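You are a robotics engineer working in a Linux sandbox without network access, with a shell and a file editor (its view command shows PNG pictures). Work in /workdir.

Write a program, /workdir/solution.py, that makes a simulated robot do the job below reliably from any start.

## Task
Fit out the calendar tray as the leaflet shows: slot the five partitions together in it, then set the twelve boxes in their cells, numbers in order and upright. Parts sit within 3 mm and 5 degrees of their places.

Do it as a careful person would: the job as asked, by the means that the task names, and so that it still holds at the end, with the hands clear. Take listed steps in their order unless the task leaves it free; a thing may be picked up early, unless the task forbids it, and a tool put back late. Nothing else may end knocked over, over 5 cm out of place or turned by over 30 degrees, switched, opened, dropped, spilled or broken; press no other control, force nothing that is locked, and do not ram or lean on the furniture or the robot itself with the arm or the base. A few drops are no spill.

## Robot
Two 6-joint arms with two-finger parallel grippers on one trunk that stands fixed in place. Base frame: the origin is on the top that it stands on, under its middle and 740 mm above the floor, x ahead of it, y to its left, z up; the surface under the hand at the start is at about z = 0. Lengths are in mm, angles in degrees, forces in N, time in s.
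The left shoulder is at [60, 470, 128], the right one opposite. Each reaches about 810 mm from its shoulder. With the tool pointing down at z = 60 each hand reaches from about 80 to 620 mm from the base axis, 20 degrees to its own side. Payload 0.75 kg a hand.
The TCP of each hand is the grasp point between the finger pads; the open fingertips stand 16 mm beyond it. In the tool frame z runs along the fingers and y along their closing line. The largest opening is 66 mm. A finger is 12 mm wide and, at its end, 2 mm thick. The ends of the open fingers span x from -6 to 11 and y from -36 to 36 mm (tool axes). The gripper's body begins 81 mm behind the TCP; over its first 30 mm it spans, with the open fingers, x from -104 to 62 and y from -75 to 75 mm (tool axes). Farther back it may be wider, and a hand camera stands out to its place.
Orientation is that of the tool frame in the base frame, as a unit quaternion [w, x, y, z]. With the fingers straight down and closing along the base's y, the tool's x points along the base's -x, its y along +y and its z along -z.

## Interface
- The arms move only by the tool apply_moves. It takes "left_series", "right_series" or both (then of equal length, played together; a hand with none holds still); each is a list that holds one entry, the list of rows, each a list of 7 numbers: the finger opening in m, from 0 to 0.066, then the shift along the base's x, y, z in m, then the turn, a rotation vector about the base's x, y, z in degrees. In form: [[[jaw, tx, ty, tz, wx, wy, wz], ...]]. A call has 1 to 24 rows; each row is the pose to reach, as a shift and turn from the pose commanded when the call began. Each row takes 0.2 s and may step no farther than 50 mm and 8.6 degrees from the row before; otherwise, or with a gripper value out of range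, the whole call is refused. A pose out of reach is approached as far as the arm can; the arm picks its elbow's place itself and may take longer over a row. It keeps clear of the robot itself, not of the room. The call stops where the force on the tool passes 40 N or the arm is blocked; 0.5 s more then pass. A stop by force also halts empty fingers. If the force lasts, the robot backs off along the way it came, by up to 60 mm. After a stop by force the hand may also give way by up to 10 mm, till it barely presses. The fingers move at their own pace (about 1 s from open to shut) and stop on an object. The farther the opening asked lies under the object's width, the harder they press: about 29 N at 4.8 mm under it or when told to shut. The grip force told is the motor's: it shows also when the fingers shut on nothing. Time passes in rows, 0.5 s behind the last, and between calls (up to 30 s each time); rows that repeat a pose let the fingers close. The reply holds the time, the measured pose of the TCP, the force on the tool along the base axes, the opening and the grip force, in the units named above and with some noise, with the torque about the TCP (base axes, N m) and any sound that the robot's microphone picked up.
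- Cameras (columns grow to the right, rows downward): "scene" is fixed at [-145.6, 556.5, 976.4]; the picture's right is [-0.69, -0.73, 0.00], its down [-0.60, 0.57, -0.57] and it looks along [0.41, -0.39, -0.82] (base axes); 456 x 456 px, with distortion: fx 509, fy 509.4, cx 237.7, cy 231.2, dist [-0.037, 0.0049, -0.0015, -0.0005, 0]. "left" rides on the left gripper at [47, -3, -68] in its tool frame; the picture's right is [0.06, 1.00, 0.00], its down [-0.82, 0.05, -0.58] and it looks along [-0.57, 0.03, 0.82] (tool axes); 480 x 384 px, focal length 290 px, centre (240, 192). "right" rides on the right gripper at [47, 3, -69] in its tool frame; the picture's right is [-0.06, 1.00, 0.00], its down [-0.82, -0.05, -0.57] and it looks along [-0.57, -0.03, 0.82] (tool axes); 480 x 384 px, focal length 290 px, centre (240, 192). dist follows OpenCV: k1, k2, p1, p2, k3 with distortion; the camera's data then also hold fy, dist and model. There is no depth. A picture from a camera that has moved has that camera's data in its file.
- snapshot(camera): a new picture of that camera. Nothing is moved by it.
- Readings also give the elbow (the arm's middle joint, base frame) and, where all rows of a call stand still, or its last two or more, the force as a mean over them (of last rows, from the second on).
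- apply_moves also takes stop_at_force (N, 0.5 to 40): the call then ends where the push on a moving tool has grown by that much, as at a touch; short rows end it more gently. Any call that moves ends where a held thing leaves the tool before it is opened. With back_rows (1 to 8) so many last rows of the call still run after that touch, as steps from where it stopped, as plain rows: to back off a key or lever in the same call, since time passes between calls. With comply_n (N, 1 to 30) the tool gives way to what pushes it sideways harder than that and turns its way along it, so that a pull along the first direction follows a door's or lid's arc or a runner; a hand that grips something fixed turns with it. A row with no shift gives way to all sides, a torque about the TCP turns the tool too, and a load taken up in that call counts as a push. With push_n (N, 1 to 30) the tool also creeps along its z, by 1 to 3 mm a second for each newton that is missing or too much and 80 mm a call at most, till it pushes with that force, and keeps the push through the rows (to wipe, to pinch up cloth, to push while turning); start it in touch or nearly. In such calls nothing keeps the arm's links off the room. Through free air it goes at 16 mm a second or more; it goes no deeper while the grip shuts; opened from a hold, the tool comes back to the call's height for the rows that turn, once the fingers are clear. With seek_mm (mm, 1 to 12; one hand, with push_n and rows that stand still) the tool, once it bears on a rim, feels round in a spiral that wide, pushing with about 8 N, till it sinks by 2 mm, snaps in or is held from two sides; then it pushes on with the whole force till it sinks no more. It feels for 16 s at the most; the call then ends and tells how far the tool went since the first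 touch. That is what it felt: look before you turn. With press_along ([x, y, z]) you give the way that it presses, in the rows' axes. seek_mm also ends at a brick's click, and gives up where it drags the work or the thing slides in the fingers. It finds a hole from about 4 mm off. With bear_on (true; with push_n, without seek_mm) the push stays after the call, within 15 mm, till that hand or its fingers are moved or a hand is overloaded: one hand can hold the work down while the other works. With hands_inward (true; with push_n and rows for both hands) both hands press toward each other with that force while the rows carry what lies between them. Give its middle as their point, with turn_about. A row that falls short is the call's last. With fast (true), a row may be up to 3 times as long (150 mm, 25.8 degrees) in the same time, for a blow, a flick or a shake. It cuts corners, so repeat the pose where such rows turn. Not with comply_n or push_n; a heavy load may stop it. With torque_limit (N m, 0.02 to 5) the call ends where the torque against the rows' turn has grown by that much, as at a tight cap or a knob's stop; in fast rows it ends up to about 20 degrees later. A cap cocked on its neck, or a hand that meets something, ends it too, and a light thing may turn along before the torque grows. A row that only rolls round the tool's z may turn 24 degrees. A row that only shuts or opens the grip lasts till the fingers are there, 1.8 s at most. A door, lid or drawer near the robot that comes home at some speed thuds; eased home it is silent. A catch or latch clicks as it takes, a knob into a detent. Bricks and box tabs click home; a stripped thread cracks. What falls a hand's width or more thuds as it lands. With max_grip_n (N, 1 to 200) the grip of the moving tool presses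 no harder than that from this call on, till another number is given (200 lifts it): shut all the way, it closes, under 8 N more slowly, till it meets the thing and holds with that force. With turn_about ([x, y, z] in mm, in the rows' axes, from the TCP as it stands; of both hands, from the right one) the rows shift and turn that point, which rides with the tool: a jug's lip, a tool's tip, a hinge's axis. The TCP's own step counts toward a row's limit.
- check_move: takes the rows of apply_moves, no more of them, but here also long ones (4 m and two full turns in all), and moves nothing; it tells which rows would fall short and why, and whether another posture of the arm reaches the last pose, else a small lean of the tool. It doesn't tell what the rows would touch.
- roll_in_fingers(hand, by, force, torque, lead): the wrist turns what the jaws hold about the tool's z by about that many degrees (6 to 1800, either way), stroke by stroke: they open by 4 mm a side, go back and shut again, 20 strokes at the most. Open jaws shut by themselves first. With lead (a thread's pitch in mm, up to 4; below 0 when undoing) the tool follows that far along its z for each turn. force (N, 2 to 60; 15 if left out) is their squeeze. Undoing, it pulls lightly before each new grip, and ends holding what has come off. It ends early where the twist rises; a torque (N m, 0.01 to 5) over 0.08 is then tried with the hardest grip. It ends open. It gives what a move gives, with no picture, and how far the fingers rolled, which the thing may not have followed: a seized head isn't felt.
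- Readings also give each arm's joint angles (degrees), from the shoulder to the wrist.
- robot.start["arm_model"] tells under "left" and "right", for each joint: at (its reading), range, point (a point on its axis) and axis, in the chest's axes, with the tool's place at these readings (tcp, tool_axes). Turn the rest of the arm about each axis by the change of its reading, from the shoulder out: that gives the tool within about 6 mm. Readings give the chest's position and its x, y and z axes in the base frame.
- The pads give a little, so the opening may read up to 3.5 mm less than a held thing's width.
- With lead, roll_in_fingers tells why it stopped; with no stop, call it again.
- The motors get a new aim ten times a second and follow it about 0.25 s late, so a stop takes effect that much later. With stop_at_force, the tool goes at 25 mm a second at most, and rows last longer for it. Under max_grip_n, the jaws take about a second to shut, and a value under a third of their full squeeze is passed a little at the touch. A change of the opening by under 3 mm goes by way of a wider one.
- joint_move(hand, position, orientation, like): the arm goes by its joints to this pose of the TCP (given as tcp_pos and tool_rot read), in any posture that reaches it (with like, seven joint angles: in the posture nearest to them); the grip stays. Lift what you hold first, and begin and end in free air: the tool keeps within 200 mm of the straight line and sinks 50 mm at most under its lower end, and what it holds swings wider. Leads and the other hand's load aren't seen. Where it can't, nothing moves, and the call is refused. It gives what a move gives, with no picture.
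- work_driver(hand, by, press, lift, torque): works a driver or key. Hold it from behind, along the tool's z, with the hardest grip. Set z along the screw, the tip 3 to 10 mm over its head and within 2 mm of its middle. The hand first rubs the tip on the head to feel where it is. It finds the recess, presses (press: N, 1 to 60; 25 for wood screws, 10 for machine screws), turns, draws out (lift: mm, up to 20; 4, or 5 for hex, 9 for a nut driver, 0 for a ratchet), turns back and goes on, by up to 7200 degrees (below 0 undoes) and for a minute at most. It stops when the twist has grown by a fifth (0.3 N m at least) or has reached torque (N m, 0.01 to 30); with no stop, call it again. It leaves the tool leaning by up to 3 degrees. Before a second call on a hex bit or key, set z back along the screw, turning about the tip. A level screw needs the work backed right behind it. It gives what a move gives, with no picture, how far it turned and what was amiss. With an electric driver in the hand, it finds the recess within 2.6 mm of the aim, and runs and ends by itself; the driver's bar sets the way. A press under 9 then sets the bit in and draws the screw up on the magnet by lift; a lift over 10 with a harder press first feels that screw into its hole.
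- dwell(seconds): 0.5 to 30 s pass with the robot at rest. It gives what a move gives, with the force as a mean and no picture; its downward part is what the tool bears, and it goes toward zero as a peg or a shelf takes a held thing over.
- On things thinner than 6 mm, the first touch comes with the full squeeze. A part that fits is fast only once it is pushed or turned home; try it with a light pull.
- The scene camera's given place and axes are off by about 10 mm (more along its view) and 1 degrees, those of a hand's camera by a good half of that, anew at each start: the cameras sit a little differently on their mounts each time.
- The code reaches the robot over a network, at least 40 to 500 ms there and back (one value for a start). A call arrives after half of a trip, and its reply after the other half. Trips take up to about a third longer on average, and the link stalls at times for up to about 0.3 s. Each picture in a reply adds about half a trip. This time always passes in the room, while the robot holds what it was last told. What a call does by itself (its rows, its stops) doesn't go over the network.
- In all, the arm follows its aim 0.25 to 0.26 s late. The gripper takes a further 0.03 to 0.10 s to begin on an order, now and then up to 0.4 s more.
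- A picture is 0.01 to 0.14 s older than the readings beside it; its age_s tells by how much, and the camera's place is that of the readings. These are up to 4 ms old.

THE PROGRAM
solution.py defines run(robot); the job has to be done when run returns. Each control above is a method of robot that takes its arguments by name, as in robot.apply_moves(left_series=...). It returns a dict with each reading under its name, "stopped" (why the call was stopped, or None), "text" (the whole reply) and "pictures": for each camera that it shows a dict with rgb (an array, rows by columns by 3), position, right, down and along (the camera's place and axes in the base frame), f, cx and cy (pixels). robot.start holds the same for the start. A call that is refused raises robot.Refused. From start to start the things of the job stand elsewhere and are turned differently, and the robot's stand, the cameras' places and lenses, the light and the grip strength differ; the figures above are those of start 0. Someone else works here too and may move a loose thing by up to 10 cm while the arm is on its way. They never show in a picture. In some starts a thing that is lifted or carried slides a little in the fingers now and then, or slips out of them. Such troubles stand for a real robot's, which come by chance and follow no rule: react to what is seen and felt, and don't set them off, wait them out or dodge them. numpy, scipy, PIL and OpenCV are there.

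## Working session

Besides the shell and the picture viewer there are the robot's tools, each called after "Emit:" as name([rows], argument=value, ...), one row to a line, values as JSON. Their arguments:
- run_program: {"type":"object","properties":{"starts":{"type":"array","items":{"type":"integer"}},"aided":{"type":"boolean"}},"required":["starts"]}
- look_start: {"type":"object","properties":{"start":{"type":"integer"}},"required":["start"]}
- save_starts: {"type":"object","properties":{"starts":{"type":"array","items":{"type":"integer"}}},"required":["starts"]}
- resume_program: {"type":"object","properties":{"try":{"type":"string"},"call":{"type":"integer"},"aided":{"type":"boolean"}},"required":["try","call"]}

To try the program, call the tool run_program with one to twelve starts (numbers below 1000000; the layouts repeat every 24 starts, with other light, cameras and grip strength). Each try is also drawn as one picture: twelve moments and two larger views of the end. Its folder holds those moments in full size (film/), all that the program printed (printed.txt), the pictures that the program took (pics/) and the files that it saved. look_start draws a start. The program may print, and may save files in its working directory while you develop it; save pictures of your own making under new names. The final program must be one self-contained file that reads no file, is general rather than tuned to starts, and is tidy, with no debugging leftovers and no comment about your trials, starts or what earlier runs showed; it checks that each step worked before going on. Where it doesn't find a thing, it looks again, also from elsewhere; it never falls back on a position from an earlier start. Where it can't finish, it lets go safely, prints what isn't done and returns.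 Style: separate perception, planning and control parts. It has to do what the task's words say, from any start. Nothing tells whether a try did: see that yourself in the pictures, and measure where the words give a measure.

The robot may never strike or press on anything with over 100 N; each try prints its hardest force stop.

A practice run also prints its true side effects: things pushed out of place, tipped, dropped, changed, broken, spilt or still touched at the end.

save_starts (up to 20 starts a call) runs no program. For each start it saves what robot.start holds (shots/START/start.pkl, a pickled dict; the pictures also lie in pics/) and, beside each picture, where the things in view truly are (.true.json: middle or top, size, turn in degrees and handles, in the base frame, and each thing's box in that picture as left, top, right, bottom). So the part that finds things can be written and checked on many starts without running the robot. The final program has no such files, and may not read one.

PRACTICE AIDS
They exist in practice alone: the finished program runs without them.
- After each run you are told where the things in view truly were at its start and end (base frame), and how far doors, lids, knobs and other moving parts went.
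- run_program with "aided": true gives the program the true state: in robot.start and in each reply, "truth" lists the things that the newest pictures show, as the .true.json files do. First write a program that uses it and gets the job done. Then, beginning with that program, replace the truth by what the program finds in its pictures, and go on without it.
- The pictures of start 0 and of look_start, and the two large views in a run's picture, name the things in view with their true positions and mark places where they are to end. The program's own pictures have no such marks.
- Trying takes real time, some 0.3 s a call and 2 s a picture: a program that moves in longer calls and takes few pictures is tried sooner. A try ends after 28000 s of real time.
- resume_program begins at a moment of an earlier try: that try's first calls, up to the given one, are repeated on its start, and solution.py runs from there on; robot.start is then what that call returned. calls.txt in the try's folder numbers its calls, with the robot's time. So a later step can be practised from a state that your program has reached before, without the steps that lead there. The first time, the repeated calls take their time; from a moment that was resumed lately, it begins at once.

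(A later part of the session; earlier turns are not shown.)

View /workdir/view/scenes0.png

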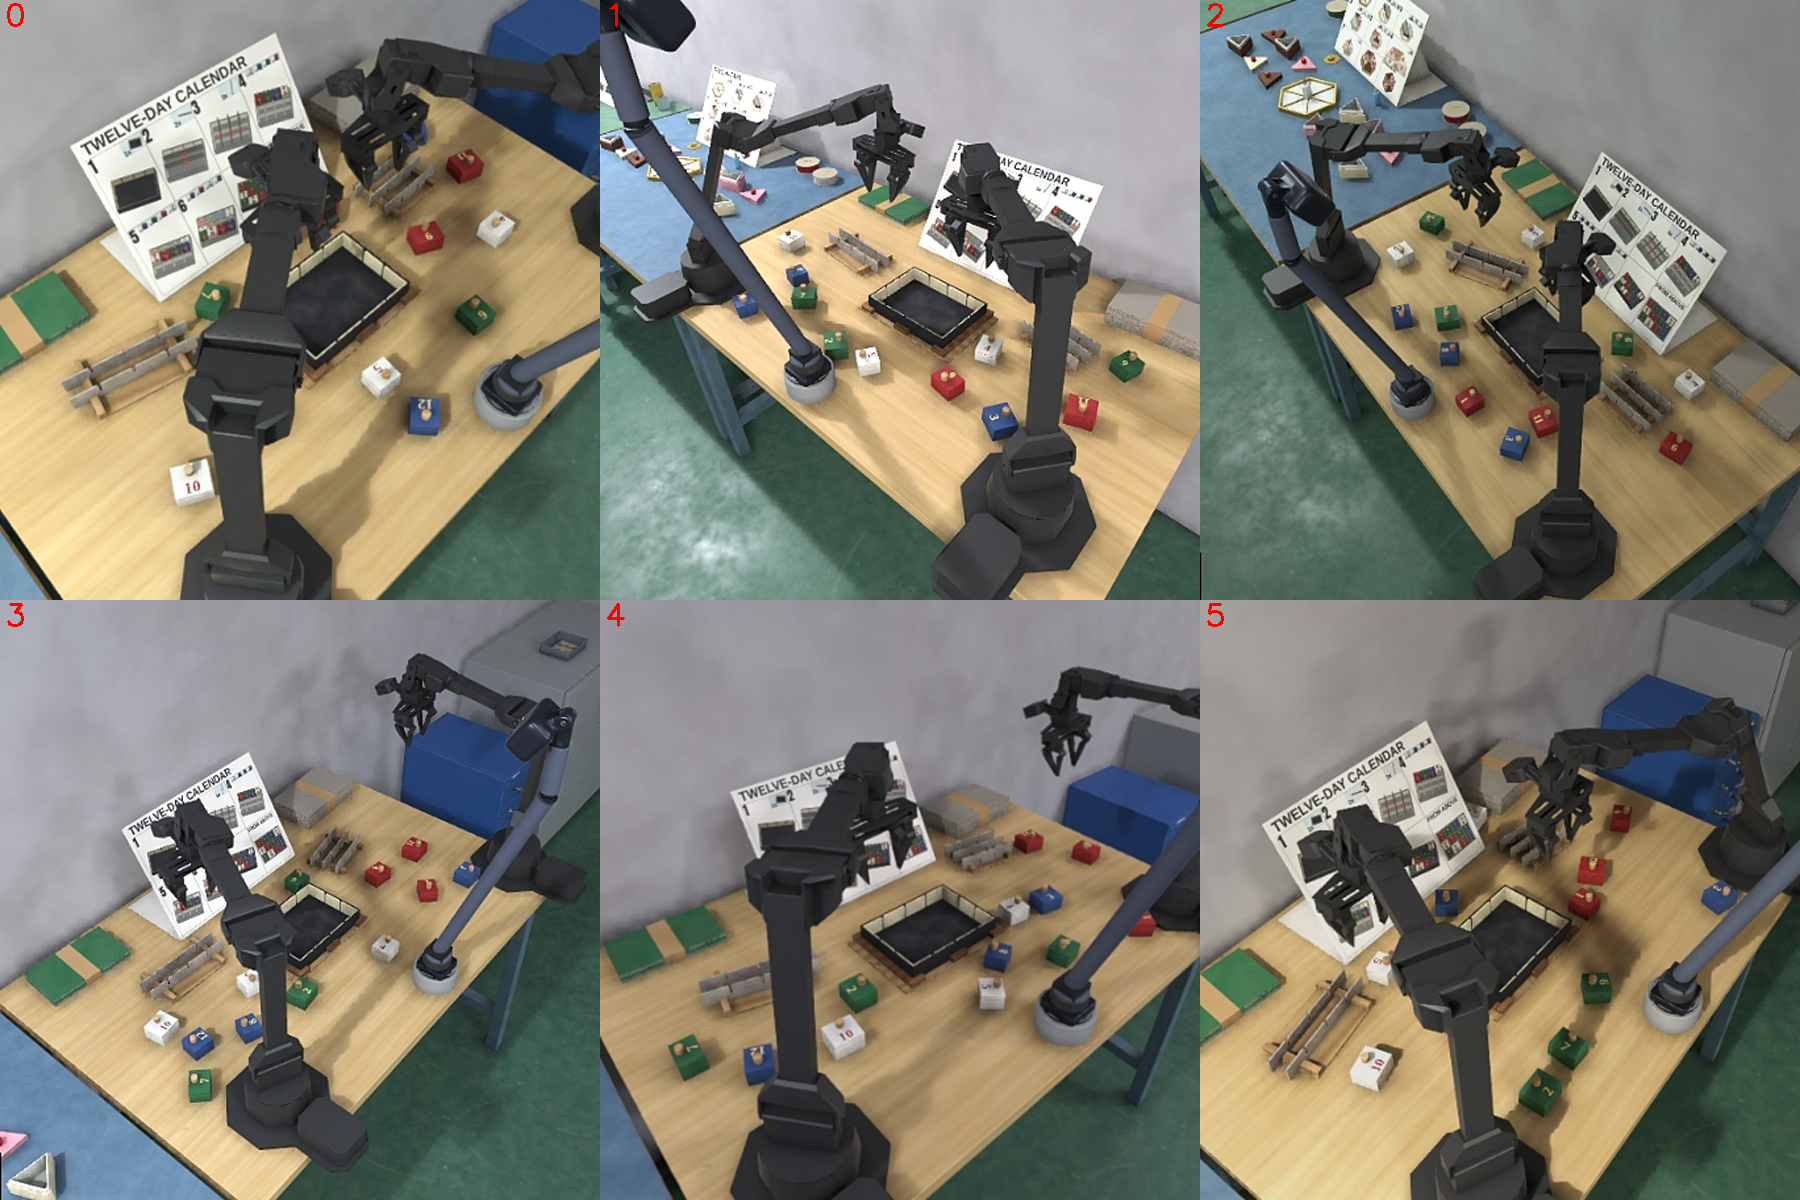

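```bash
cd /workdir; cat > dev/tab.py <<'E'
import json, numpy as np, cv2
names=set()
ims=[]
for s in range(24):
    T={}
    for c in ['scene','left','right']:
        d=json.load(open(f'shots/{s}/pics/000_{c}.true.json'))
        for k in d:
            if k not in('time_s','things'): print(k,d[k])
        for t in d['things']:
            T[(t['name'],tuple(t['centre']))]=t
    print(s, ' | '.join(f"{t['name'].replace('number ','').replace(' box','').replace(' partition','')} {t['centre'][0]:.0f},{t['centre'][1]:.0f} {t['yaw']:.0f}" for t in T.values()))
    im=np.full((350,600,3),255,np.uint8)
    P=lambda x,y:(int(300-y/2),int(330-x/2))
    for t in T.values():
        names.add((t['name'],tuple(t['size'])))
        a=np.radians(t['yaw']);R=np.array([[np.cos(a),-np.sin(a)],[np.sin(a),np.cos(a)]])
        pts=[np.array(t['centre'][:2])+R@(np.array(t['size'][:2])/2*q) for q in [(1,1),(1,-1),(-1,-1),(-1,1)]]
        cv2.polylines(im,[np.array([P(*p) for p in pts])],True,(0,0,0))
        if 'box' in t['name']:
            n='one two three four five six seven eight nine ten eleven twelve'.split().index(t['name'].split()[1])+1
            cv2.putText(im,str(n),(P(*t['centre'][:2])[0]-7,P(*t['centre'][:2])[1]+5),0,.45,(0,0,255))
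    for q in [(60,470),(60,-470),(0,0)]: cv2.circle(im,P(*q),20,(255,0,0))
    cv2.putText(im,str(s),(5,25),0,1,(0,0,255),2)
    cv2.rectangle(im,(0,0),(599,349),(0,0,0))
    ims.append(im)
for g in range(2):
    cv2.imwrite(f'view/lay{g}.png',np.vstack([np.hstack(ims[g*12+r*3:g*12+r*3+3]) for r in range(4)]))
for n in sorted(names): print(n)
E
python3 dev/tab.py
```

```text
0 long 440,395 -102 | long 475,388 -102 | short 401,-223 -87 | short 437,-221 -87 | short 473,-219 -87 | one 474,-67 38 | two 245,292 142 | three 511,-353 52 | four 226,-267 1 | five 161,117 85 | six 302,-155 -115 | seven 461,219 120 | eight 485,26 174 | nine 131,-87 -97 | ten 232,442 -118 | eleven 370,-355 74
1 long 372,277 -95 | long 407,274 -95 | short 401,-309 -102 | short 436,-317 -102 | short 471,-324 -102 | one 289,-364 -82 | two 99,35 -128 | three 165,-345 -122 | four 307,-220 -74 | five 111,-52 57 | six 174,-214 80 | seven 158,216 -47 | eight 204,302 75 | nine 454,-462 -109 | ten 297,448 6 | eleven 283,-447 110
2 long 353,231 -62 | long 385,248 -62 | short 364,-303 -85 | short 399,-301 -85 | short 435,-298 -85 | one 97,-86 -90 | two 187,146 155 | three 114,-234 -147 | four 522,-344 2 | five 522,243 6 | six 384,-445 -74 | seven 334,448 115 | eight 133,51 -126 | nine 475,-166 49 | ten 206,396 179 | eleven 198,-224 -104
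3 long 441,343 -92 | long 477,342 -92 | short 414,-216 -77 | short 449,-208 -77 | short 484,-201 -77 | one 171,-229 44 | two 196,235 -81 | three 125,-346 91 | four 133,6 -178 | five 304,284 75 | six 304,-200 84 | seven 197,548 -46 | eight 220,381 -20 | nine 447,-46 -178 | ten 364,497 -82 | eleven 289,-347 96
4 long 411,349 -105 | long 446,339 -105 | short 447,-281 -98 | short 482,-287 -98 | short 518,-292 -98 | one 57,-327 -39 | two 278,232 176 | three 239,-246 -102 | four 259,-163 171 | five 122,53 140 | six 300,-482 7 | seven 339,524 -4 | eight 181,-29 -64 | nine 107,-137 9 | ten 212,311 -97 | eleven 428,-415 81
5 long 448,406 -78 | long 483,413 -78 | short 421,-214 -97 | short 457,-219 -97 | short 492,-223 -97 | one 261,-116 89 | two 84,286 -88 | three 52,-302 74 | four 613,-195 102 | five 462,252 105 | six 344,-397 115 | seven 96,189 178 | eight 481,51 39 | nine 127,51 -48 | ten 330,417 -73 | eleven 302,-208 27
6 long 451,282 -89 | long 487,283 -89 | short 344,-293 -82 | short 379,-288 -82 | short 415,-284 -82 | one 253,-298 -99 | two 236,285 169 | three 480,-79 34 | four 141,-284 -101 | five 313,272 -47 | six 350,-420 -147 | seven 293,421 114 | eight 275,166 -80 | nine 233,-474 179 | ten 144,32 -176 | eleven 127,-112 31
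7 long 447,310 -90 | long 483,310 -90 | short 413,-269 -90 | short 449,-269 -90 | short 485,-269 -90 | two 270,506 87 | three 130,-233 17 | four 148,5 142 | five 354,241 77 | six 407,-406 67 | seven 170,122 42 | eight 475,20 105 | nine 329,-220 -78 | ten 372,471 -20 | eleven 245,-341 -48 | twelve 159,361 -47
8 long 478,289 -93 | long 514,287 -93 | short 420,-283 -94 | short 456,-285 -94 | short 491,-288 -94 | one 469,-67 -19 | two 210,282 -35 | three 281,-458 16 | four 323,-292 50 | five 157,-2 -1 | six 406,-471 -107 | seven 89,105 -19 | eight 470,51 86 | nine 186,-205 -106 | ten 385,436 -33 | eleven 630,-287 -167
9 long 438,384 -84 | long 474,388 -84 | short 372,-236 -110 | short 406,-248 -110 | short 440,-261 -110 | one 483,22 105 | two 314,346 -177 | three 515,-374 -176 | four 162,-121 115 | five 192,562 83 | six 160,-317 24 | seven 251,479 -104 | eight 179,215 -159 | nine 431,-416 51 | ten 361,247 -63 | eleven 237,-442 103
10 long 458,244 -102 | long 493,237 -102 | short 427,-367 -89 | short 463,-366 -89 | short 499,-366 -89 | one 136,-211 28 | two 231,152 61 | three 176,-375 162 | four 202,-511 -118 | five 341,152 -155 | six 287,-582 -135 | seven 351,344 -17 | eight 163,-38 -10 | nine 445,-504 100 | ten 259,309 91 | eleven 487,-586 68
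11 long 466,241 -90 | long 502,241 -90 | short 358,-346 -64 | short 391,-330 -64 | short 423,-315 -64 | one 211,-415 -52 | two 228,414 -47 | three 487,-510 -89 | four 463,-159 -174 | five 334,138 85 | six 172,-327 87 | seven 473,-28 -157 | eight 351,231 -101 | nine 133,-40 -102 | ten 255,234 -32 | eleven 409,-511 88
12 long 479,295 -91 | long 515,294 -91 | short 398,-335 -66 | short 431,-320 -66 | short 464,-306 -66 | one 460,-485 45 | two 343,416 89 | three 201,-334 26 | four 315,-511 -37 | five 475,-30 6 | six 83,-165 -76 | seven 110,136 -46 | eight 191,204 -113 | nine 127,-30 41 | ten 336,186 -59 | eleven 308,-301 10
13 long 427,233 -85 | long 463,236 -85 | short 437,-326 -106 | short 472,-336 -106 | short 506,-346 -106 | one 305,-503 -122 | two 260,346 -174 | three 475,-88 -127 | four 178,-142 -45 | five 77,106 66 | six 252,-286 -163 | seven 279,208 161 | eight 465,30 37 | nine 333,-337 58 | ten 165,342 -156 | eleven 119,-279 16
14 long 405,285 -89 | long 441,286 -89 | short 424,-279 -86 | short 460,-276 -86 | short 496,-274 -86 | one 275,-496 71 | two 172,30 64 | three 257,-240 -109 | four 506,-475 90 | five 46,153 127 | six 178,-267 -79 | seven 267,206 -109 | eight 468,6 -116 | nine 265,-354 80 | ten 73,284 -159 | eleven 351,-369 5
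15 long 413,360 -101 | long 449,354 -101 | short 407,-222 -76 | short 442,-213 -76 | short 477,-204 -76 | one 93,-222 122 | two 482,128 -84 | three 270,-374 39 | four 473,41 -47 | five 131,295 69 | six 307,-192 22 | seven 282,363 48 | eight 161,87 20 | nine 142,-2 -157 | ten 290,460 124 | eleven 364,-361 -179
16 long 439,309 -90 | long 475,309 -90 | short 415,-276 -85 | short 451,-273 -85 | short 487,-270 -85 | one 61,-126 -30 | two 226,450 -18 | three 415,-441 69 | four 156,49 -164 | five 340,251 -60 | six 259,-437 -169 | seven 344,364 -89 | eight 169,243 100 | nine 156,-90 -145 | ten 82,258 29 | eleven 307,-304 -178
17 long 419,395 -108 | long 454,384 -108 | short 379,-192 -89 | short 415,-192 -89 | short 451,-191 -89 | one 474,14 9 | two 247,260 7 | three 166,-320 -121 | four 563,-193 77 | five 187,85 32 | six 338,-329 -95 | seven 326,541 179 | eight 147,201 -37 | nine 149,12 1 | ten 185,332 -179 | eleven 106,-186 141
18 long 354,172 -69 | long 387,185 -69 | short 325,-366 -91 | short 361,-367 -91 | short 397,-368 -91 | one 135,-171 162 | two 96,-37 -98 | three 418,-107 61 | five 256,370 160 | six 57,-206 79 | seven 123,270 127 | eight 89,95 53 | nine 135,-334 -170 | ten 235,249 -161 | eleven 213,-503 33 | twelve 385,340 -31
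19 long 381,235 -89 | long 417,236 -89 | short 388,-326 -92 | short 424,-327 -92 | short 460,-328 -92 | one 312,-225 -165 | two 60,246 150 | three 260,-324 74 | four 148,-332 16 | five 88,-24 -119 | seven 128,136 21 | eight 215,337 110 | nine 130,-213 3 | ten 189,244 -133 | eleven 348,-516 16 | twelve 343,436 39
20 long 386,308 -94 | long 422,305 -94 | short 379,-250 -90 | short 415,-250 -90 | short 451,-250 -90 | one 161,-322 -45 | two 475,472 -135 | three 426,-119 -69 | four 116,-72 -69 | five 112,48 155 | six 68,-168 -33 | seven 405,112 102 | eight 55,131 131 | nine 252,-177 -159 | ten 216,259 -93 | eleven 353,-391 161
21 long 458,409 -98 | long 493,404 -98 | short 411,-202 -95 | short 447,-205 -95 | short 483,-208 -95 | one 178,9 -156 | two 110,189 110 | three 166,-185 180 | four 474,-24 120 | five 282,388 153 | six 145,-273 110 | seven 351,599 -174 | eight 479,138 84 | nine 406,-450 -170 | ten 255,293 -145 | eleven 293,-176 147
22 long 478,288 -90 | long 514,288 -90 | short 404,-275 -92 | short 440,-276 -92 | short 476,-277 -92 | one 332,-448 178 | two 122,-6 125 | three 185,-301 -49 | five 347,199 -45 | six 416,-465 134 | seven 203,323 70 | eight 187,168 -13 | ten 367,301 -19 | eleven 250,-429 177 | twelve 286,441 -47 | short holder 440,-276 -92
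23 long 425,244 -106 | long 460,234 -106 | short 423,-309 -86 | short 459,-306 -86 | short 495,-304 -86 | one 176,-188 143 | two 279,245 127 | three 336,-244 -92 | four 475,45 -56 | five 174,213 -54 | six 209,-301 -163 | seven 159,56 81 | eight 267,389 -126 | nine 343,-406 -57 | ten 104,328 -36 | eleven 195,-404 -159
('long partition', (218.0, 3.0, 32.0))
('number eight box', (44.0, 42.0, 51.0))
('number eleven box', (54.0, 48.0, 51.0))
('number five box', (44.0, 42.0, 51.0))
('number four box', (44.0, 48.0, 51.0))
('number nine box', (44.0, 48.0, 51.0))
('number one box', (44.0, 48.0, 51.0))
('number seven box', (54.0, 42.0, 51.0))
('number six box', (54.0, 42.0, 51.0))
('number ten box', (54.0, 48.0, 51.0))
('number three box', (54.0, 48.0, 51.0))
('number twelve box', (44.0, 48.0, 51.0))
('number two box', (54.0, 48.0, 51.0))
('short partition', (155.0, 3.0, 32.0))
('short partition holder', (126.0, 112.0, 17.0))
```

View /workdir/view/lay0.png

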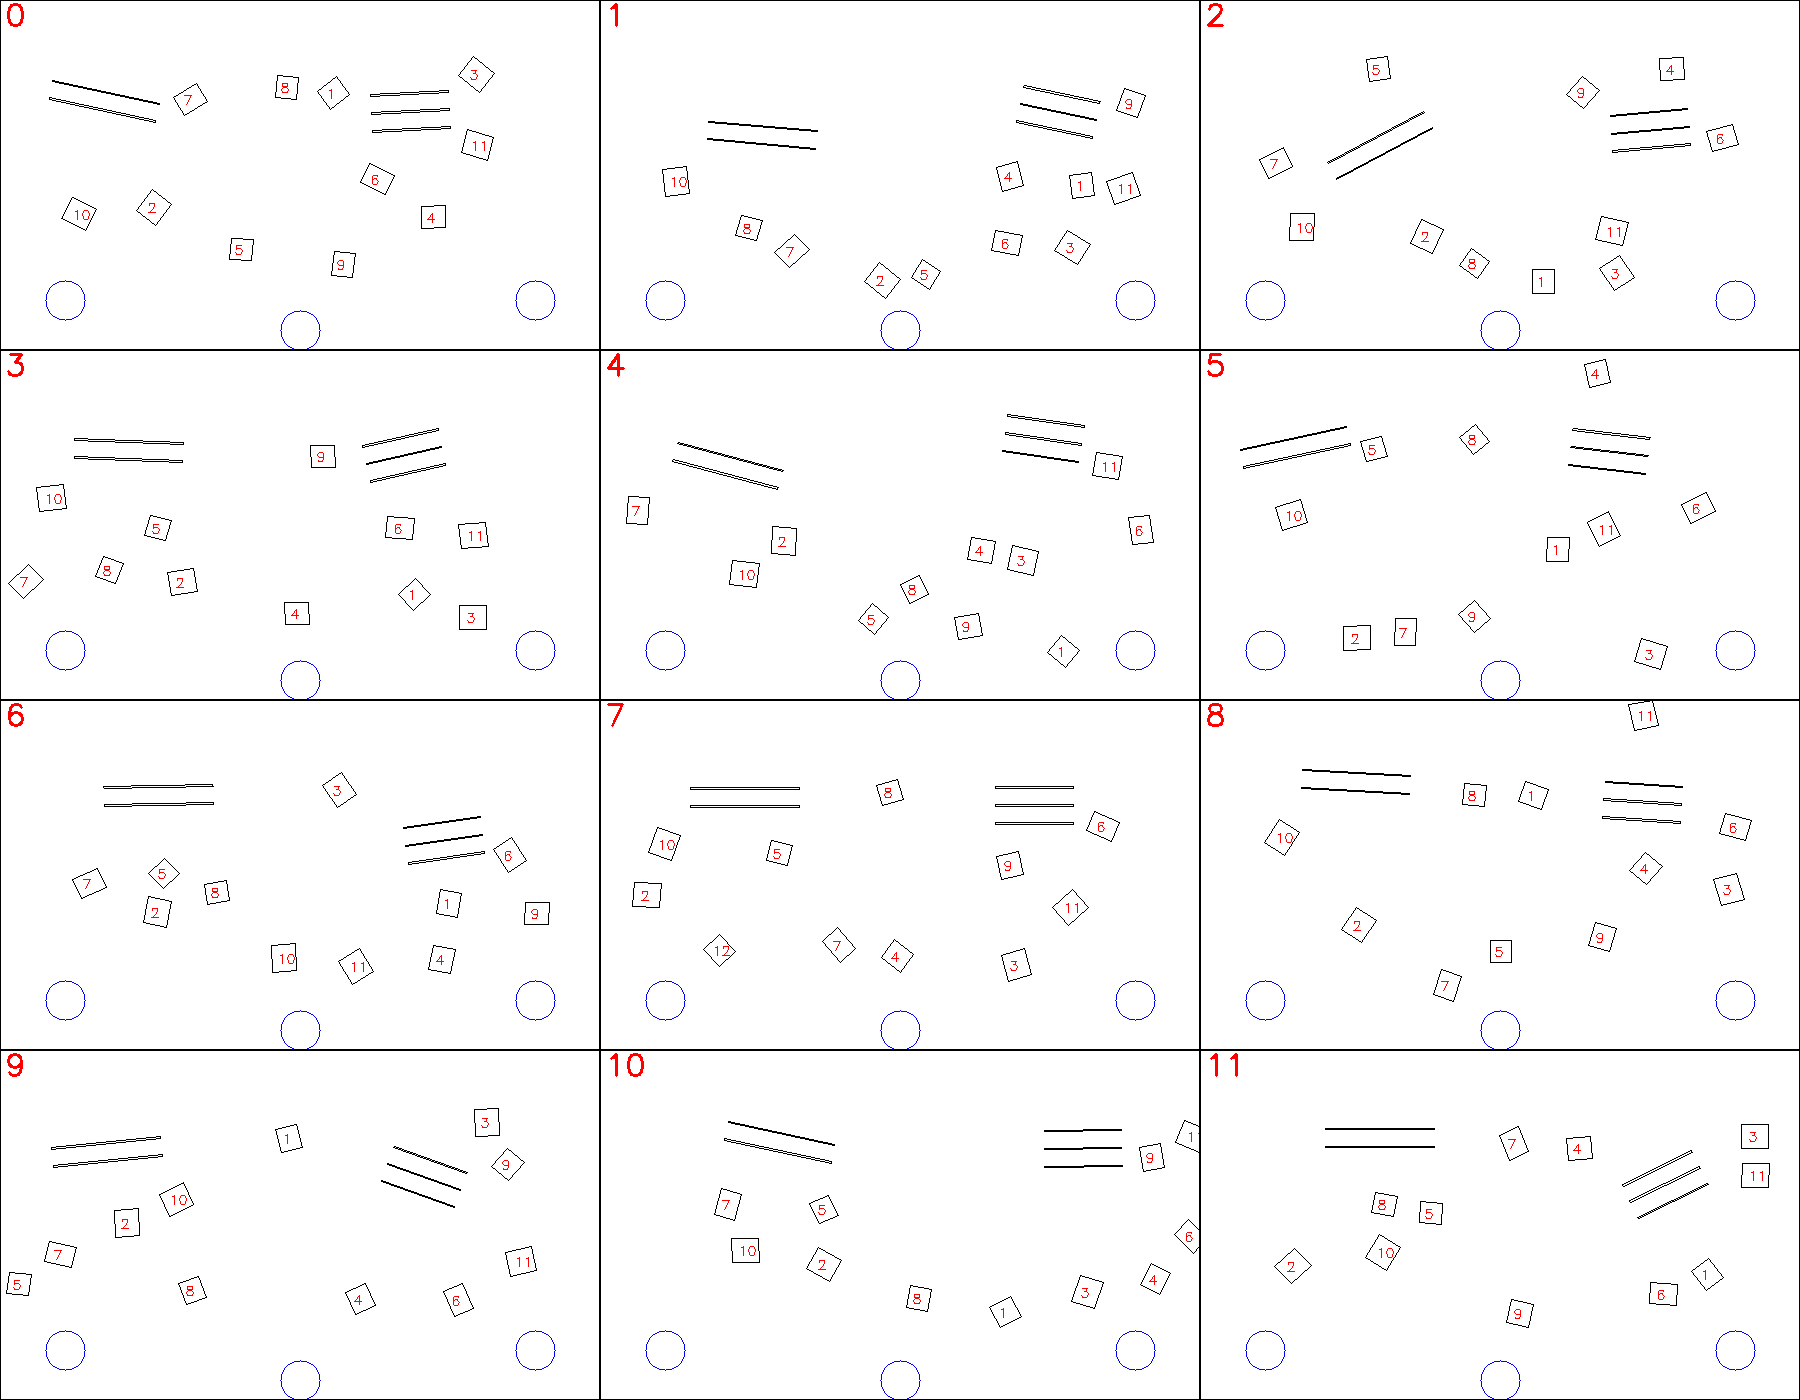

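View /workdir/view/scenes2.png

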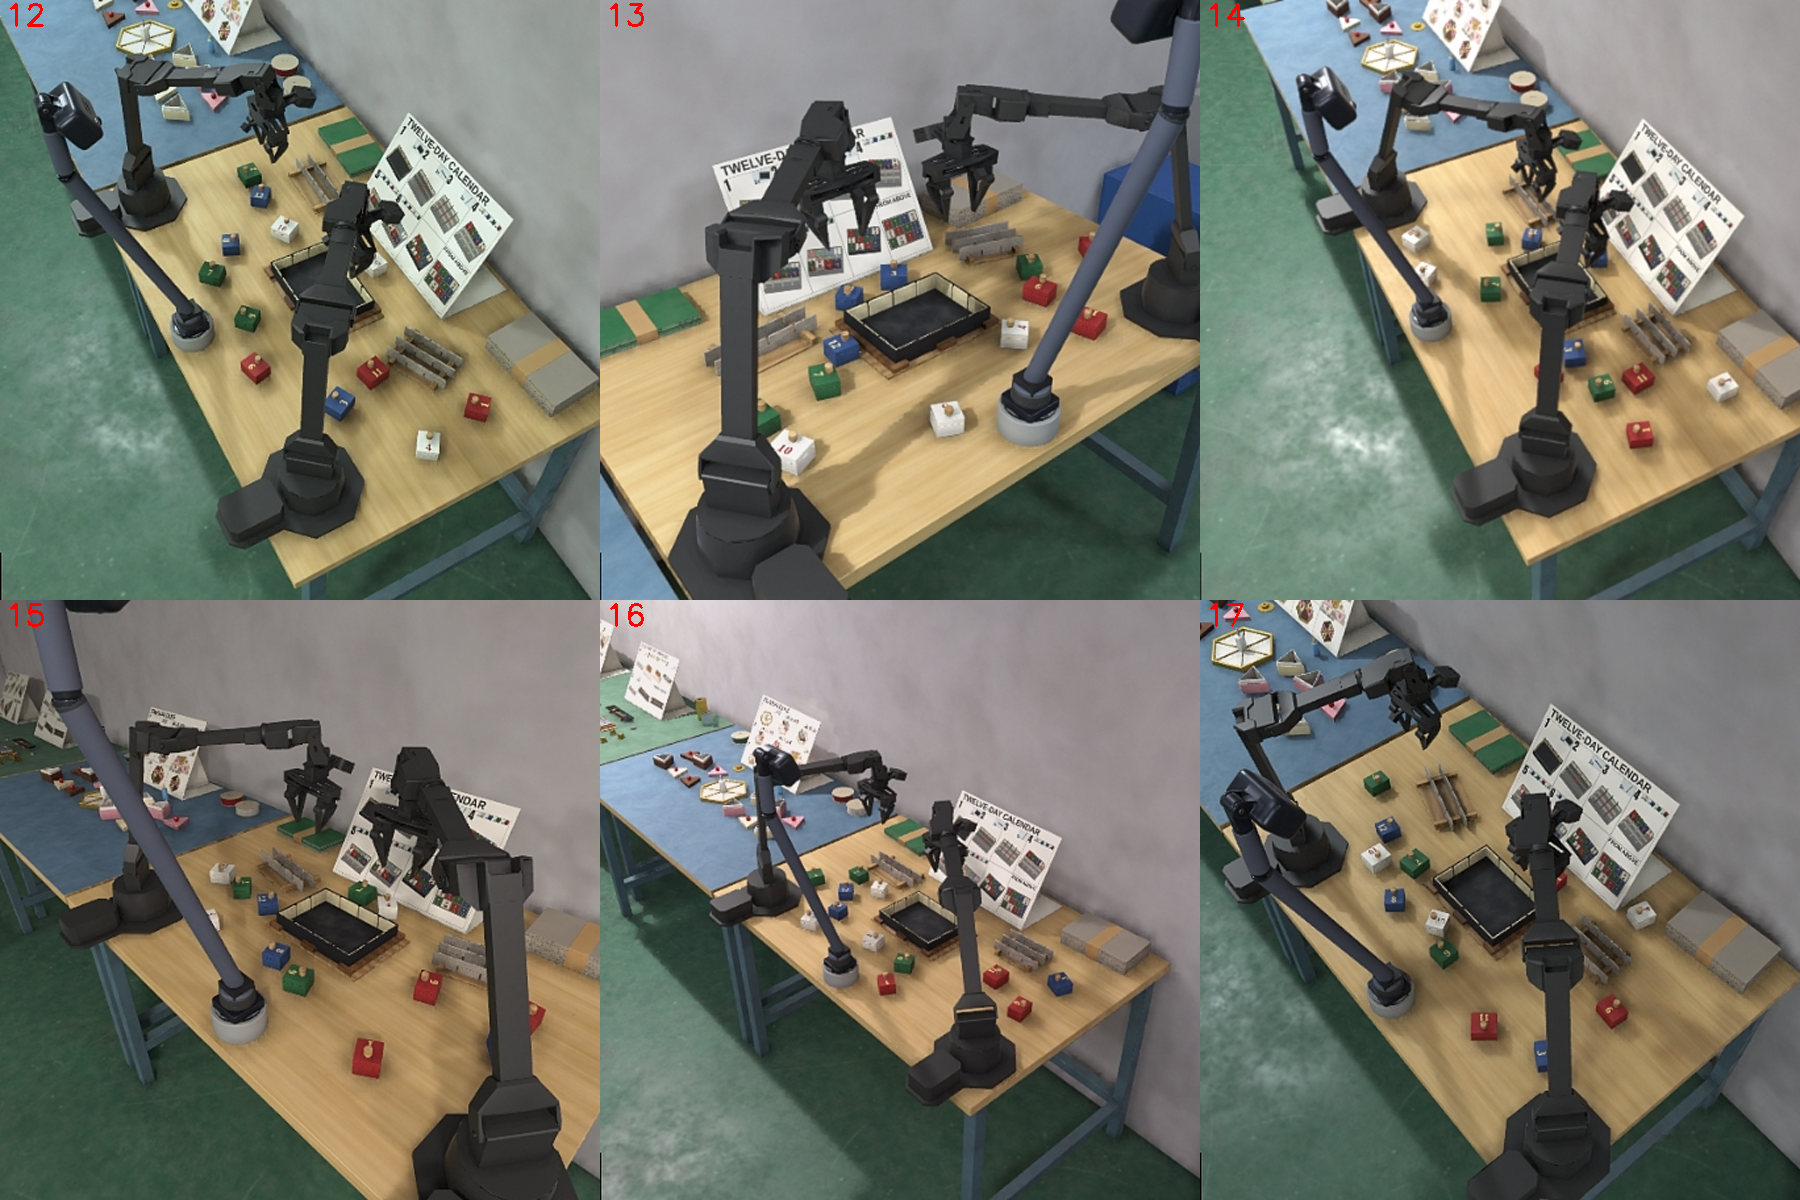

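```bash
cd /workdir; cat > dev/base.py <<'E'
import numpy as np, pickle, os, time, math
from scipy.spatial.transform import Rotation as Rot
LOG=[]
def quat2R(q): return Rot.from_quat([q[1],q[2],q[3],q[0]]).as_matrix()
def R2quat(R):
    q=Rot.from_matrix(R).as_quat(); return [float(q[3]),float(q[0]),float(q[1]),float(q[2])]
DOWN=np.diag([-1.,1.,-1.])
def down(yaw=0,pitch=0,roll=0):
    return Rot.from_euler('ZYX',[yaw,-pitch,roll],degrees=True).as_matrix()@DOWN
class Dev:
    def __init__(s,robot):
        s.r=robot; s.last=robot.start; s.jaw={'left':66,'right':66}; s.log=[('start',robot.start)]
    def pose(s,h): return np.array(s.last[h+'_tcp_pos']),quat2R(s.last[h+'_tool_rot'])
    def rec(s,tag,rep):
        if 'left_tcp_pos' in rep: s.last=rep
        s.log.append((tag,rep)); return rep
    def rel(s,h,d,w=(0,0,0),jaw=None,step=40,hold=1,**kw):
        if jaw is not None: s.jaw[h]=jaw
        d=np.array(d,float);w=np.array(w,float)
        n=max(1,math.ceil(np.linalg.norm(d)/step),math.ceil(np.linalg.norm(w)/8))
        while n+hold>24:
            s.rel(h,d/2,w/2,step=step,hold=0,**kw); return s.rel(h,d/2,w/2,step=step,hold=hold,**kw)
        rows=[[s.jaw[h]/1000,*(d*min(1,(i+1)/n)/1000),*(w*min(1,(i+1)/n))] for i in range(n+hold)]
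        rows=[[float(x) for x in r] for r in rows]
        rep=s.r.apply_moves(**{h+'_series':[rows]},**kw)
        if rep['stopped']: print('STOP',rep['stopped'])
        return s.rec('move',rep)
    def goto(s,h,p,R,it=1,**kw):
        for i in range(it):
            p0,R0=s.pose(h)
            s.rel(h,np.array(p)-p0,Rot.from_matrix(R@R0.T).as_rotvec(degrees=True),**kw)
        p0,R0=s.pose(h)
        print(h,'goto',np.round(p),'err',np.round(p0-p,1),np.round(Rot.from_matrix(R0@R.T).as_rotvec(degrees=True),1),s.last[h+'_joint angles'],s.last[h+'_force'],s.last['time_s'])
    def snap(s,c,tag=''):
        return s.rec('snap '+c+' '+tag,s.r.snapshot(camera=c))
    def save(s,name='log.pkl'):
        pickle.dump(s.log,open(name,'wb'))
E
cat > dev/e1.py <<'E'
def run(robot):
    d=Dev(robot)
    print(os.getcwd(), os.listdir('.'), os.path.exists('/workdir/dev'))
    print([k for k in dir(robot) if not k.startswith('_')])
    d.goto('left',(300,300,220),down())
    print(d.last['text']); print(d.last.keys(), d.last['pictures'].keys())
    d.goto('right',(380,-60,200),down(0,25)); r=d.snap('right'); print(r['text']); print(r.keys())
    d.goto('right',(480,-90,200),down(0,25)); d.snap('right')
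    d.goto('right',(480,0,200),down(0,25)); d.snap('right')
    d.goto('right',(480,90,200),down(0,25)); d.snap('right')
    d.goto('right',(460,-90,140),down(0,25)); d.snap('right')
    d.goto('right',(460,90,140),down(0,25)); d.snap('right')
    d.goto('right',(260,0,200),down(0,-15)); d.snap('right')
    d.goto('right',(240,20,130),down(0,0)); d.snap('right')
    d.goto('right',(330,20,130),down(0,-30)); d.snap('right')
    d.goto('right',(330,-50,130),down(90,0)); d.snap('right')
    d.goto('right',(330,-220,130),down(0,0)); d.snap('right')
    d.goto('right',(370,-220,80),down(0,0)); d.snap('right')
    d.goto('right',(437,-260,90),down(90,0)); d.snap('right')
    d.goto('left',(350,390,130),down(0,0)); d.snap('left')
    d.goto('left',(400,390,80),down(0,0)); d.snap('left')
    d.goto('left',(440,440,90),down(-100,0)); d.snap('left')
    d.snap('scene')
    d.save()
E
cat dev/base.py dev/e1.py > solution.py
```

```text
(no output)
```

Emit:
run_program(starts=[0], aided=true)

```text
start 0: the program ran to its end; ended at 42 s after 34 calls; force stops 0; side effects: none; picture: runs/004_start0/film.png
truly, at the start (base frame, mm): long partition middle [440.0, 395.0, 21.0], turned -102.0 degrees; long partition middle [475.0, 388.0, 21.0], turned -102.0 degrees; short partition middle [401.0, -223.0, 21.0], turned -87.0 degrees; short partition middle [437.0, -221.0, 21.0], turned -87.0 degrees; short partition middle [473.0, -219.0, 21.0], turned -87.0 degrees; number one box middle [474.0, -67.0, 26.0], turned 38.0 degrees; number two box middle [245.0, 292.0, 26.0], turned 142.0 degrees; number three box middle [511.0, -353.0, 26.0], turned 52.0 degrees; number four box middle [226.0, -267.0, 26.0], turned 1.0 degrees; number five box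 middle [161.0, 117.0, 26.0], turned 85.0 degrees; number six box middle [302.0, -155.0, 26.0], turned -115.0 degrees; number seven box middle [461.0, 219.0, 26.0], turned 120.0 degrees; number eight box middle [485.0, 26.0, 26.0], turned 174.0 degrees; number nine box middle [131.0, -87.0, 26.0], turned -97.0 degrees; number ten box middle [232.0, 442.0, 26.0], turned -118.0 degrees; number eleven box middle [370.0, -355.0, 26.0], turned 74.0 degrees
truly, at the end (base frame, mm): long partition middle [440.0, 395.0, 21.0], turned -102.0 degrees; long partition middle [475.0, 388.0, 21.0], turned -102.0 degrees; short partition middle [401.0, -223.0, 21.0], turned -87.0 degrees; short partition middle [437.0, -221.0, 21.0], turned -87.0 degrees; short partition middle [473.0, -219.0, 21.0], turned -87.0 degrees; number one box middle [474.0, -67.0, 26.0], turned 38.0 degrees; number two box middle [245.0, 292.0, 26.0], turned 142.0 degrees; number three box middle [511.0, -353.0, 26.0], turned 52.0 degrees; number four box middle [226.0, -267.0, 26.0], turned 1.0 degrees; number five box middle [161.0, 117.0, 26.0], turned 85.0 degrees; number six box middle [302.0, -155.0, 26.0], turned -115.0 degrees; number seven box middle [461.0, 219.0, 26.0], turned 120.0 degrees; number eight box middle [485.0, 26.0, 26.0], turned 174.0 degrees; number nine box middle [131.0, -87.0, 26.0], turned -97.0 degrees; number ten box middle [232.0, 442.0, 26.0], turned -118.0 degrees; number eleven box middle [370.0, -355.0, 26.0], turned 74.0 degrees
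rot', 'left_force', 'left_torque', 'left_opening', 'left_finger_force', 'left_joint angles', 'left_elbow', 'right_tcp_pos', 'right_tool_rot', 'right_force', 'right_torque', 'right_opening', 'right_finger_force', 'right_joint angles', 'right_elbow', "left joints allow a turn about the tool's z of", 'chest position', 'chest axes', 'truth', 'pictures']) dict_keys([])
right goto [380 -60 200] err [ 1.3 -0.1 -9.5] [-1.2  1.1  0.4] [59.8, 24.3, 0.0, 66.5, -21.4, 78.2, 61.3] [5.3, 9.2, 2.9] 3.5
taken
dict_keys(['stopped', 'text', 'taken', 'truth', 'pictures'])
right goto [480 -90 200] err [-5.5 -4.1 13.2] [ 1.3 -1.1  0.3] [48.7, 28.7, 0.0, 55.6, -18.8, 77.5, 49.8] [-6.8, -5.8, -2.6] 5.6
right goto [480   0 200] err [ -1.4 -31.3   2.2] [ 1.1 -0.5 -0. ] [52.6, 50.1, 0.0, 18.8, -19.4, 94.0, 48.6] [-4.3, -5.7, -2.1] 7.4
right goto [480  90 200] err [  -1.5 -121.2    2. ] [ 1.1 -0.5 -0. ] [52.6, 50.1, 0.0, 18.9, -19.4, 94.0, 48.6] [0.7, -0.4, 0.4] 8.8
right goto [460 -90 140] err [ -1.9   3.1 -16.6] [-1.7  1.6  0.1] [50.6, 31.2, 0.0, 67.9, -20.4, 68.1, 55.7] [6.3, 8.0, 0.6] 11.1
right goto [460  90 140] err [ -0.2 -79.7   9.9] [ 1.1 -0.8 -0.3] [56.8, 57.6, 0.0, 14.7, -20.9, 92.0, 53.6] [-1.6, -3.8, 0.4] 13.1
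right goto [260   0 200] err [  5.1   5.9 -15.5] [-2.2  0.2  0.1] [61.9, 47.2, 0.0, 25.5, 13.9, 115.7, 67.2] [5.6, 12.0, 2.4] 15.8
right goto [240  20 130] err [-1.4 -5.1  0.5] [-0.1  0.5  0.5] [69.6, 34.3, 0.0, 58.1, 0.4, 88.0, 69.0] [3.7, 10.4, 1.7] 17.6
right goto [330  20 130] err [-34.6   0.1  16.6] [  1.5 -11.5  -0.9] [58.3, 57.1, 0.0, 14.5, 18.5, 115.7, 65.7] [-2.9, -3.2, 0.3] 19.5
right goto [330 -50 130] err [ -1.6  -1.2 -14.9] [-2.2  2.3  0.3] [57.0, 32.3, 0.0, 64.4, 0.8, 86.5, -33.4] [5.7, 9.0, 0.7] 23.3
right goto [ 330 -220  130] err [ 1.1  2.2 10.4] [-3.  -0.8  0.6] [44.4, 5.2, 0.0, 100.5, -2.7, 75.8, 44.5] [3.5, 3.9, -0.3] 27.2
right goto [ 370 -220   80] err [-0.6 -1.5 10.3] [ 1.  -1.3 -0.2] [38.8, 11.1, 0.0, 102.6, 0.0, 64.6, 39.0] [0.2, 1.1, 2.2] 29.0
right goto [ 437 -260   90] err [-4.9 -0.9 -3.6] [-0.3  1.  -0.5] [29.2, 18.3, 0.0, 92.9, 0.2, 69.8, -60.4] [-4.1, -2.5, -0.4] 32.8
left goto [350 390 130] err [0.2 2.6 8.5] [-0.9 -1.  -0.1] [14.5, -9.0, 0.0, 117.6, 0.7, 70.2, 14.1] [1.3, -0.3, 3.0] 35.1
left goto [400 390  80] err [-6.3 -1.6 -5.2] [0.1 0.6 0.1] [13.7, 4.8, 0.0, 114.6, 0.1, 61.2, 13.7] [-6.2, 1.0, 0.1] 37.0
left goto [440 440  90] err [-0.4  0.6 -0.6] [-0.7  1.  -0.3] [4.0, 10.1, 0.0, 104.3, 0.9, 66.6, -96.7] [-7.0, 0.1, -0.9] 41.1
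```

```bash
cd /workdir; ls -la runs/004_start0 runs/004_start0/pics | head -70; head -c 3000 runs/004_start0/printed.txt; head -20 runs/004_start0/calls.txt
```

```text
runs/004_start0:
total 12172
drwxr-xr-x 4 agent agent     4096 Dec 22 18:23 .
drwxr-xr-x 4 agent agent     4096 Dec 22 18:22 ..
-rw-r--r-- 1 agent agent      679 Jan  1  1970 calls.txt
drwxr-xr-x 2 agent agent     4096 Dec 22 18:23 film
-rw-r--r-- 1 agent agent  1101946 Jan  1  1970 film.png
-rw-r--r-- 1 agent agent 11327962 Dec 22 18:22 log.pkl
drwxr-xr-x 2 agent agent     4096 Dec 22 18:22 pics
-rw-r--r-- 1 agent agent     3530 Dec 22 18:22 printed.txt
-rw-r--r-- 1 agent agent     3283 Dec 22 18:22 solution.py

runs/004_start0/pics:
total 4840
drwxr-xr-x 2 agent agent   4096 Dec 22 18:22 .
drwxr-xr-x 4 agent agent   4096 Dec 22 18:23 ..
-rw-r--r-- 1 agent agent    195 Jan  1  1970 000_left.json
-rw-r--r-- 1 agent agent 230984 Jan  1  1970 000_left.png
-rw-r--r-- 1 agent agent    195 Jan  1  1970 000_right.json
-rw-r--r-- 1 agent agent 241919 Jan  1  1970 000_right.png
-rw-r--r-- 1 agent agent    276 Jan  1  1970 000_scene.json
-rw-r--r-- 1 agent agent 299431 Jan  1  1970 000_scene.png
-rw-r--r-- 1 agent agent    194 Jan  1  1970 003_right.json
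-rw-r--r-- 1 agent agent 246506 Jan  1  1970 003_right.png
-rw-r--r-- 1 agent agent    195 Jan  1  1970 006_right.json
-rw-r--r-- 1 agent agent 249092 Jan  1  1970 006_right.png
-rw-r--r-- 1 agent agent    196 Jan  1  1970 008_right.json
-rw-r--r-- 1 agent agent 260044 Jan  1  1970 008_right.png
-rw-r--r-- 1 agent agent    195 Jan  1  1970 010_right.json
-rw-r--r-- 1 agent agent 261276 Jan  1  1970 010_right.png
-rw-r--r-- 1 agent agent    196 Jan  1  1970 013_right.json
-rw-r--r-- 1 agent agent 243031 Jan  1  1970 013_right.png
-rw-r--r-- 1 agent agent    195 Jan  1  1970 015_right.json
-rw-r--r-- 1 agent agent 255187 Jan  1  1970 015_right.png
-rw-r--r-- 1 agent agent    196 Jan  1  1970 017_right.json
-rw-r--r-- 1 agent agent 222852 Jan  1  1970 017_right.png
-rw-r--r-- 1 agent agent    195 Jan  1  1970 020_right.json
-rw-r--r-- 1 agent agent 223702 Jan  1  1970 020_right.png
-rw-r--r-- 1 agent agent    195 Jan  1  1970 022_right.json
-rw-r--r-- 1 agent agent 222578 Jan  1  1970 022_right.png
-rw-r--r-- 1 agent agent    195 Jan  1  1970 025_right.json
-rw-r--r-- 1 agent agent 227470 Jan  1  1970 025_right.png
-rw-r--r-- 1 agent agent    198 Jan  1  1970 027_right.json
-rw-r--r-- 1 agent agent 229126 Jan  1  1970 027_right.png
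-rw-r--r-- 1 agent agent    194 Jan  1  1970 030_right.json
-rw-r--r-- 1 agent agent 221813 Jan  1  1970 030_right.png
-rw-r--r-- 1 agent agent    195 Jan  1  1970 032_right.json
-rw-r--r-- 1 agent agent 230346 Jan  1  1970 032_right.png
-rw-r--r-- 1 agent agent    195 Jan  1  1970 035_left.json
-rw-r--r-- 1 agent agent 215328 Jan  1  1970 035_left.png
-rw-r--r-- 1 agent agent    195 Jan  1  1970 037_left.json
-rw-r--r-- 1 agent agent 211999 Jan  1  1970 037_left.png
-rw-r--r-- 1 agent agent    199 Jan  1  1970 040_left.json
-rw-r--r-- 1 agent agent 222528 Jan  1  1970 040_left.png
-rw-r--r-- 1 agent agent    276 Jan  1  1970 041_scene.json
-rw-r--r-- 1 agent agent 304312 Jan  1  1970 041_scene.png
/workdir/runs/004_start0 ['.link', 'solution.py', 'printed.txt', 'pics'] True
['Refused', 'start']
left goto [300 300 220] err [ 2.7 -3.3 -0.3] [0.2 0.8 0.2] [35.3, -11.0, 0.0, 103.7, 0.3, 88.1, 35.4] [5.3, -3.3, 3.4] 1.7
time_s: 1.7
left_tcp_pos: [302.7, 296.7, 219.7]
left_tool_rot: [-0.007, -0.002, 1.0, 0.002]
left_force: [5.3, -3.3, 3.4]
left_torque: [0.07, 0.06, 0.02]
left_opening: 65.9
left_finger_force: 0.0
left_joint angles: [35.3, -11.0, 0.0, 103.7, 0.3, 88.1, 35.4]
left_elbow: [62.0, 470.2, 436.6]
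right_tcp_pos: [349.0, -61.9, 220.7]
right_tool_rot: [-0.004, -0.001, 1.0, -0.007]
right_force: [2.7, 2.7, 3.1]
right_torque: [-0.07, 0.09, 0.02]
right_opening: 66.0
right_finger_force: 0.1
right_joint angles: [54.7, 32.6, 0.0, 43.6, 0.0, 104.7, 54.6]
right_elbow: [184.2, -298.8, 349.4]
left joints allow a turn about the tool's z of: [210.0, -140.0]
chest position: [-0.1, 0.0, 128.1]
chest axes: [[1.0, 0.0, 0.0], [0.0, 1.0, 0.0], [0.0, 0.0, 1.0]]
dict_keys(['stopped', 'text', 'time_s', 'left_tcp_pos', 'left_tool_rot', 'left_force', 'left_torque', 'left_opening', 'left_finger_force', 'left_joint angles', 'left_elbow', 'right_tcp_pos', 'right_tool_rot', 'right_force', 'right_torque', 'right_opening', 'right_finger_force', 'right_joint angles', 'right_elbow', "left joints allow a turn about the tool's z of", 'chest position', 'chest axes', 'truth', 'pictures']) dict_keys([])
right goto [380 -60 200] err [ 1.3 -0.1 -9.5] [-1.2  1.1  0.4] [59.8, 24.3, 0.0, 66.5, -21.4, 78.2, 61.3] [5.3, 9.2, 2.9] 3.5
taken
dict_keys(['stopped', 'text', 'taken', 'truth', 'pictures'])
right goto [480 -90 200] err [-5.5 -4.1 13.2] [ 1.3 -1.1  0.3] [48.7, 28.7, 0.0, 55.6, -18.8, 77.5, 49.8] [-6.8, -5.8, -2.6] 5.6
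right goto [480   0 200] err [ -1.4 -31.3   2.2] [ 1.1 -0.5 -0. ] [52.6, 50.1, 0.0, 18.8, -19.4, 94.0, 48.6] [-4.3, -5.7, -2.1] 7.4
right goto [480  90 200] err [  -1.5 -121.2    2. ] [ 1.1 -0.5 -0. ] [52.6, 50.1, 0.0, 18.9, -19.4, 94.0, 48.6] [0.7, -0.4, 0.4] 8.8
right goto [460 -90 140] err [ -1.9   3.1 -16.6] [-1.7  1.6  0.1] [50.6, 31.2, 0.0, 67.9, -20.4, 68.1, 55.7] [6.3, 8.0, 0.6] 11.1
right goto [460  90 140] err [ -0.2 -79.7   9.9] [ 1.1 -0.8 -0.3] [56.8, 57.6, 0.0, 14.7, -20.9, 92.0, 53.6] [-1.6, -3.8, 0.4] 13.1
right goto [260   0 200] err [  5.1   5.9 -15.5] [-2.2  0.2  0.1] [61.9, 47.2, 0.0, 25.5, 13.9, 115.7, 67.2] [5.6, 12.0, 2.4] 15.8
right goto [240  20 130] err [-1.4 -5.1  0.5] [-0.1  0.5  0.5] [69.6, 34.3, 0.0, 58.1, 0.4, 88.0, 69.0] [3.7, 10.4, 1.7] 17.6
right goto [330  20 130] err [-34.6   0.1  16.6] [  1.5 -11.5  -0.9] [58.3, 57.1, 0.0, 14.5, 18.5, 115.7, 65.7] [-2.9, -3.2, 0.3] 19.5
right goto [330 -50 130] err [ -1.6  -1.2 -14.9] [-2.2  2.3  0.3] [57.0, 32.3, 0.0, 64.4, 0.8, 86.5, -33.4] [5.7, 9.0, 0.7] 23.3
right goto [ 330 -220  130] err [ 1.1  2.2 10.4] [-3.  -0.8  0.6] [44.4, 5.2, 0.0, 100.5, -2.7, 75.8, 44.5] [3.5, 3.9, -0.3] 27.2
right goto [ 370 -220   80] err [-0.6 -1.5 10.3] [ 1.  -1.3 -0.2] [38.8, 11.1, 0.0, 102.6, 0.0, 64.6, 31 1.7 s apply_moves
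2 3.5 s apply_moves
3 3.8 s snapshot
4 5.6 s apply_moves
5 5.8 s snapshot
6 7.4 s apply_moves
7 7.7 s snapshot
8 8.8 s apply_moves
9 9.2 s snapshot
10 11.1 s apply_moves
11 11.4 s snapshot
12 13.1 s apply_moves
13 13.4 s snapshot
14 15.8 s apply_moves
15 16.1 s snapshot
16 17.6 s apply_moves
17 18.0 s snapshot
18 19.5 s apply_moves
19 19.8 s snapshot
20 23.3 s apply_moves
```

```bash
cd /workdir; cat > dev/mont.py <<'E'
import sys, cv2, numpy as np, glob, os
# usage: mont.py out scale cols rot files...
out=sys.argv[1]; sc=float(sys.argv[2]); cols=int(sys.argv[3]); rot=int(sys.argv[4])
ims=[]
for f in sys.argv[5:]:
    im=cv2.imread(f)
    if im.shape[:2]!=(384,480): im=cv2.resize(im,(480,384))
    elif rot: im=im[::-1,::-1]
    im=cv2.resize(im,None,fx=sc,fy=sc,interpolation=cv2.INTER_CUBIC)
    cv2.putText(im,os.path.basename(f)[:-4],(5,20),0,.7,(0,255,255),2)
    ims.append(im)
while len(ims)%cols: ims.append(np.zeros_like(ims[0]))
cv2.imwrite(out,np.vstack([np.hstack(ims[i:i+cols]) for i in range(0,len(ims),cols)]))
E
P=runs/004_start0/pics; python3 dev/mont.py view/a.png 2 2 1 $P/003_right.png $P/006_right.png $P/010_right.png $P/015_right.png;  python3 dev/mont.py view/b.png 2 2 1 $P/017_right.png $P/020_right.png $P/022_right.png $P/025_right.png; python3 dev/mont.py view/c.png 1.4 3 1 $P/027_right.png $P/030_right.png $P/032_right.png $P/035_left.png $P/037_left.png $P/040_left.png
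```

```text
(no output)
```

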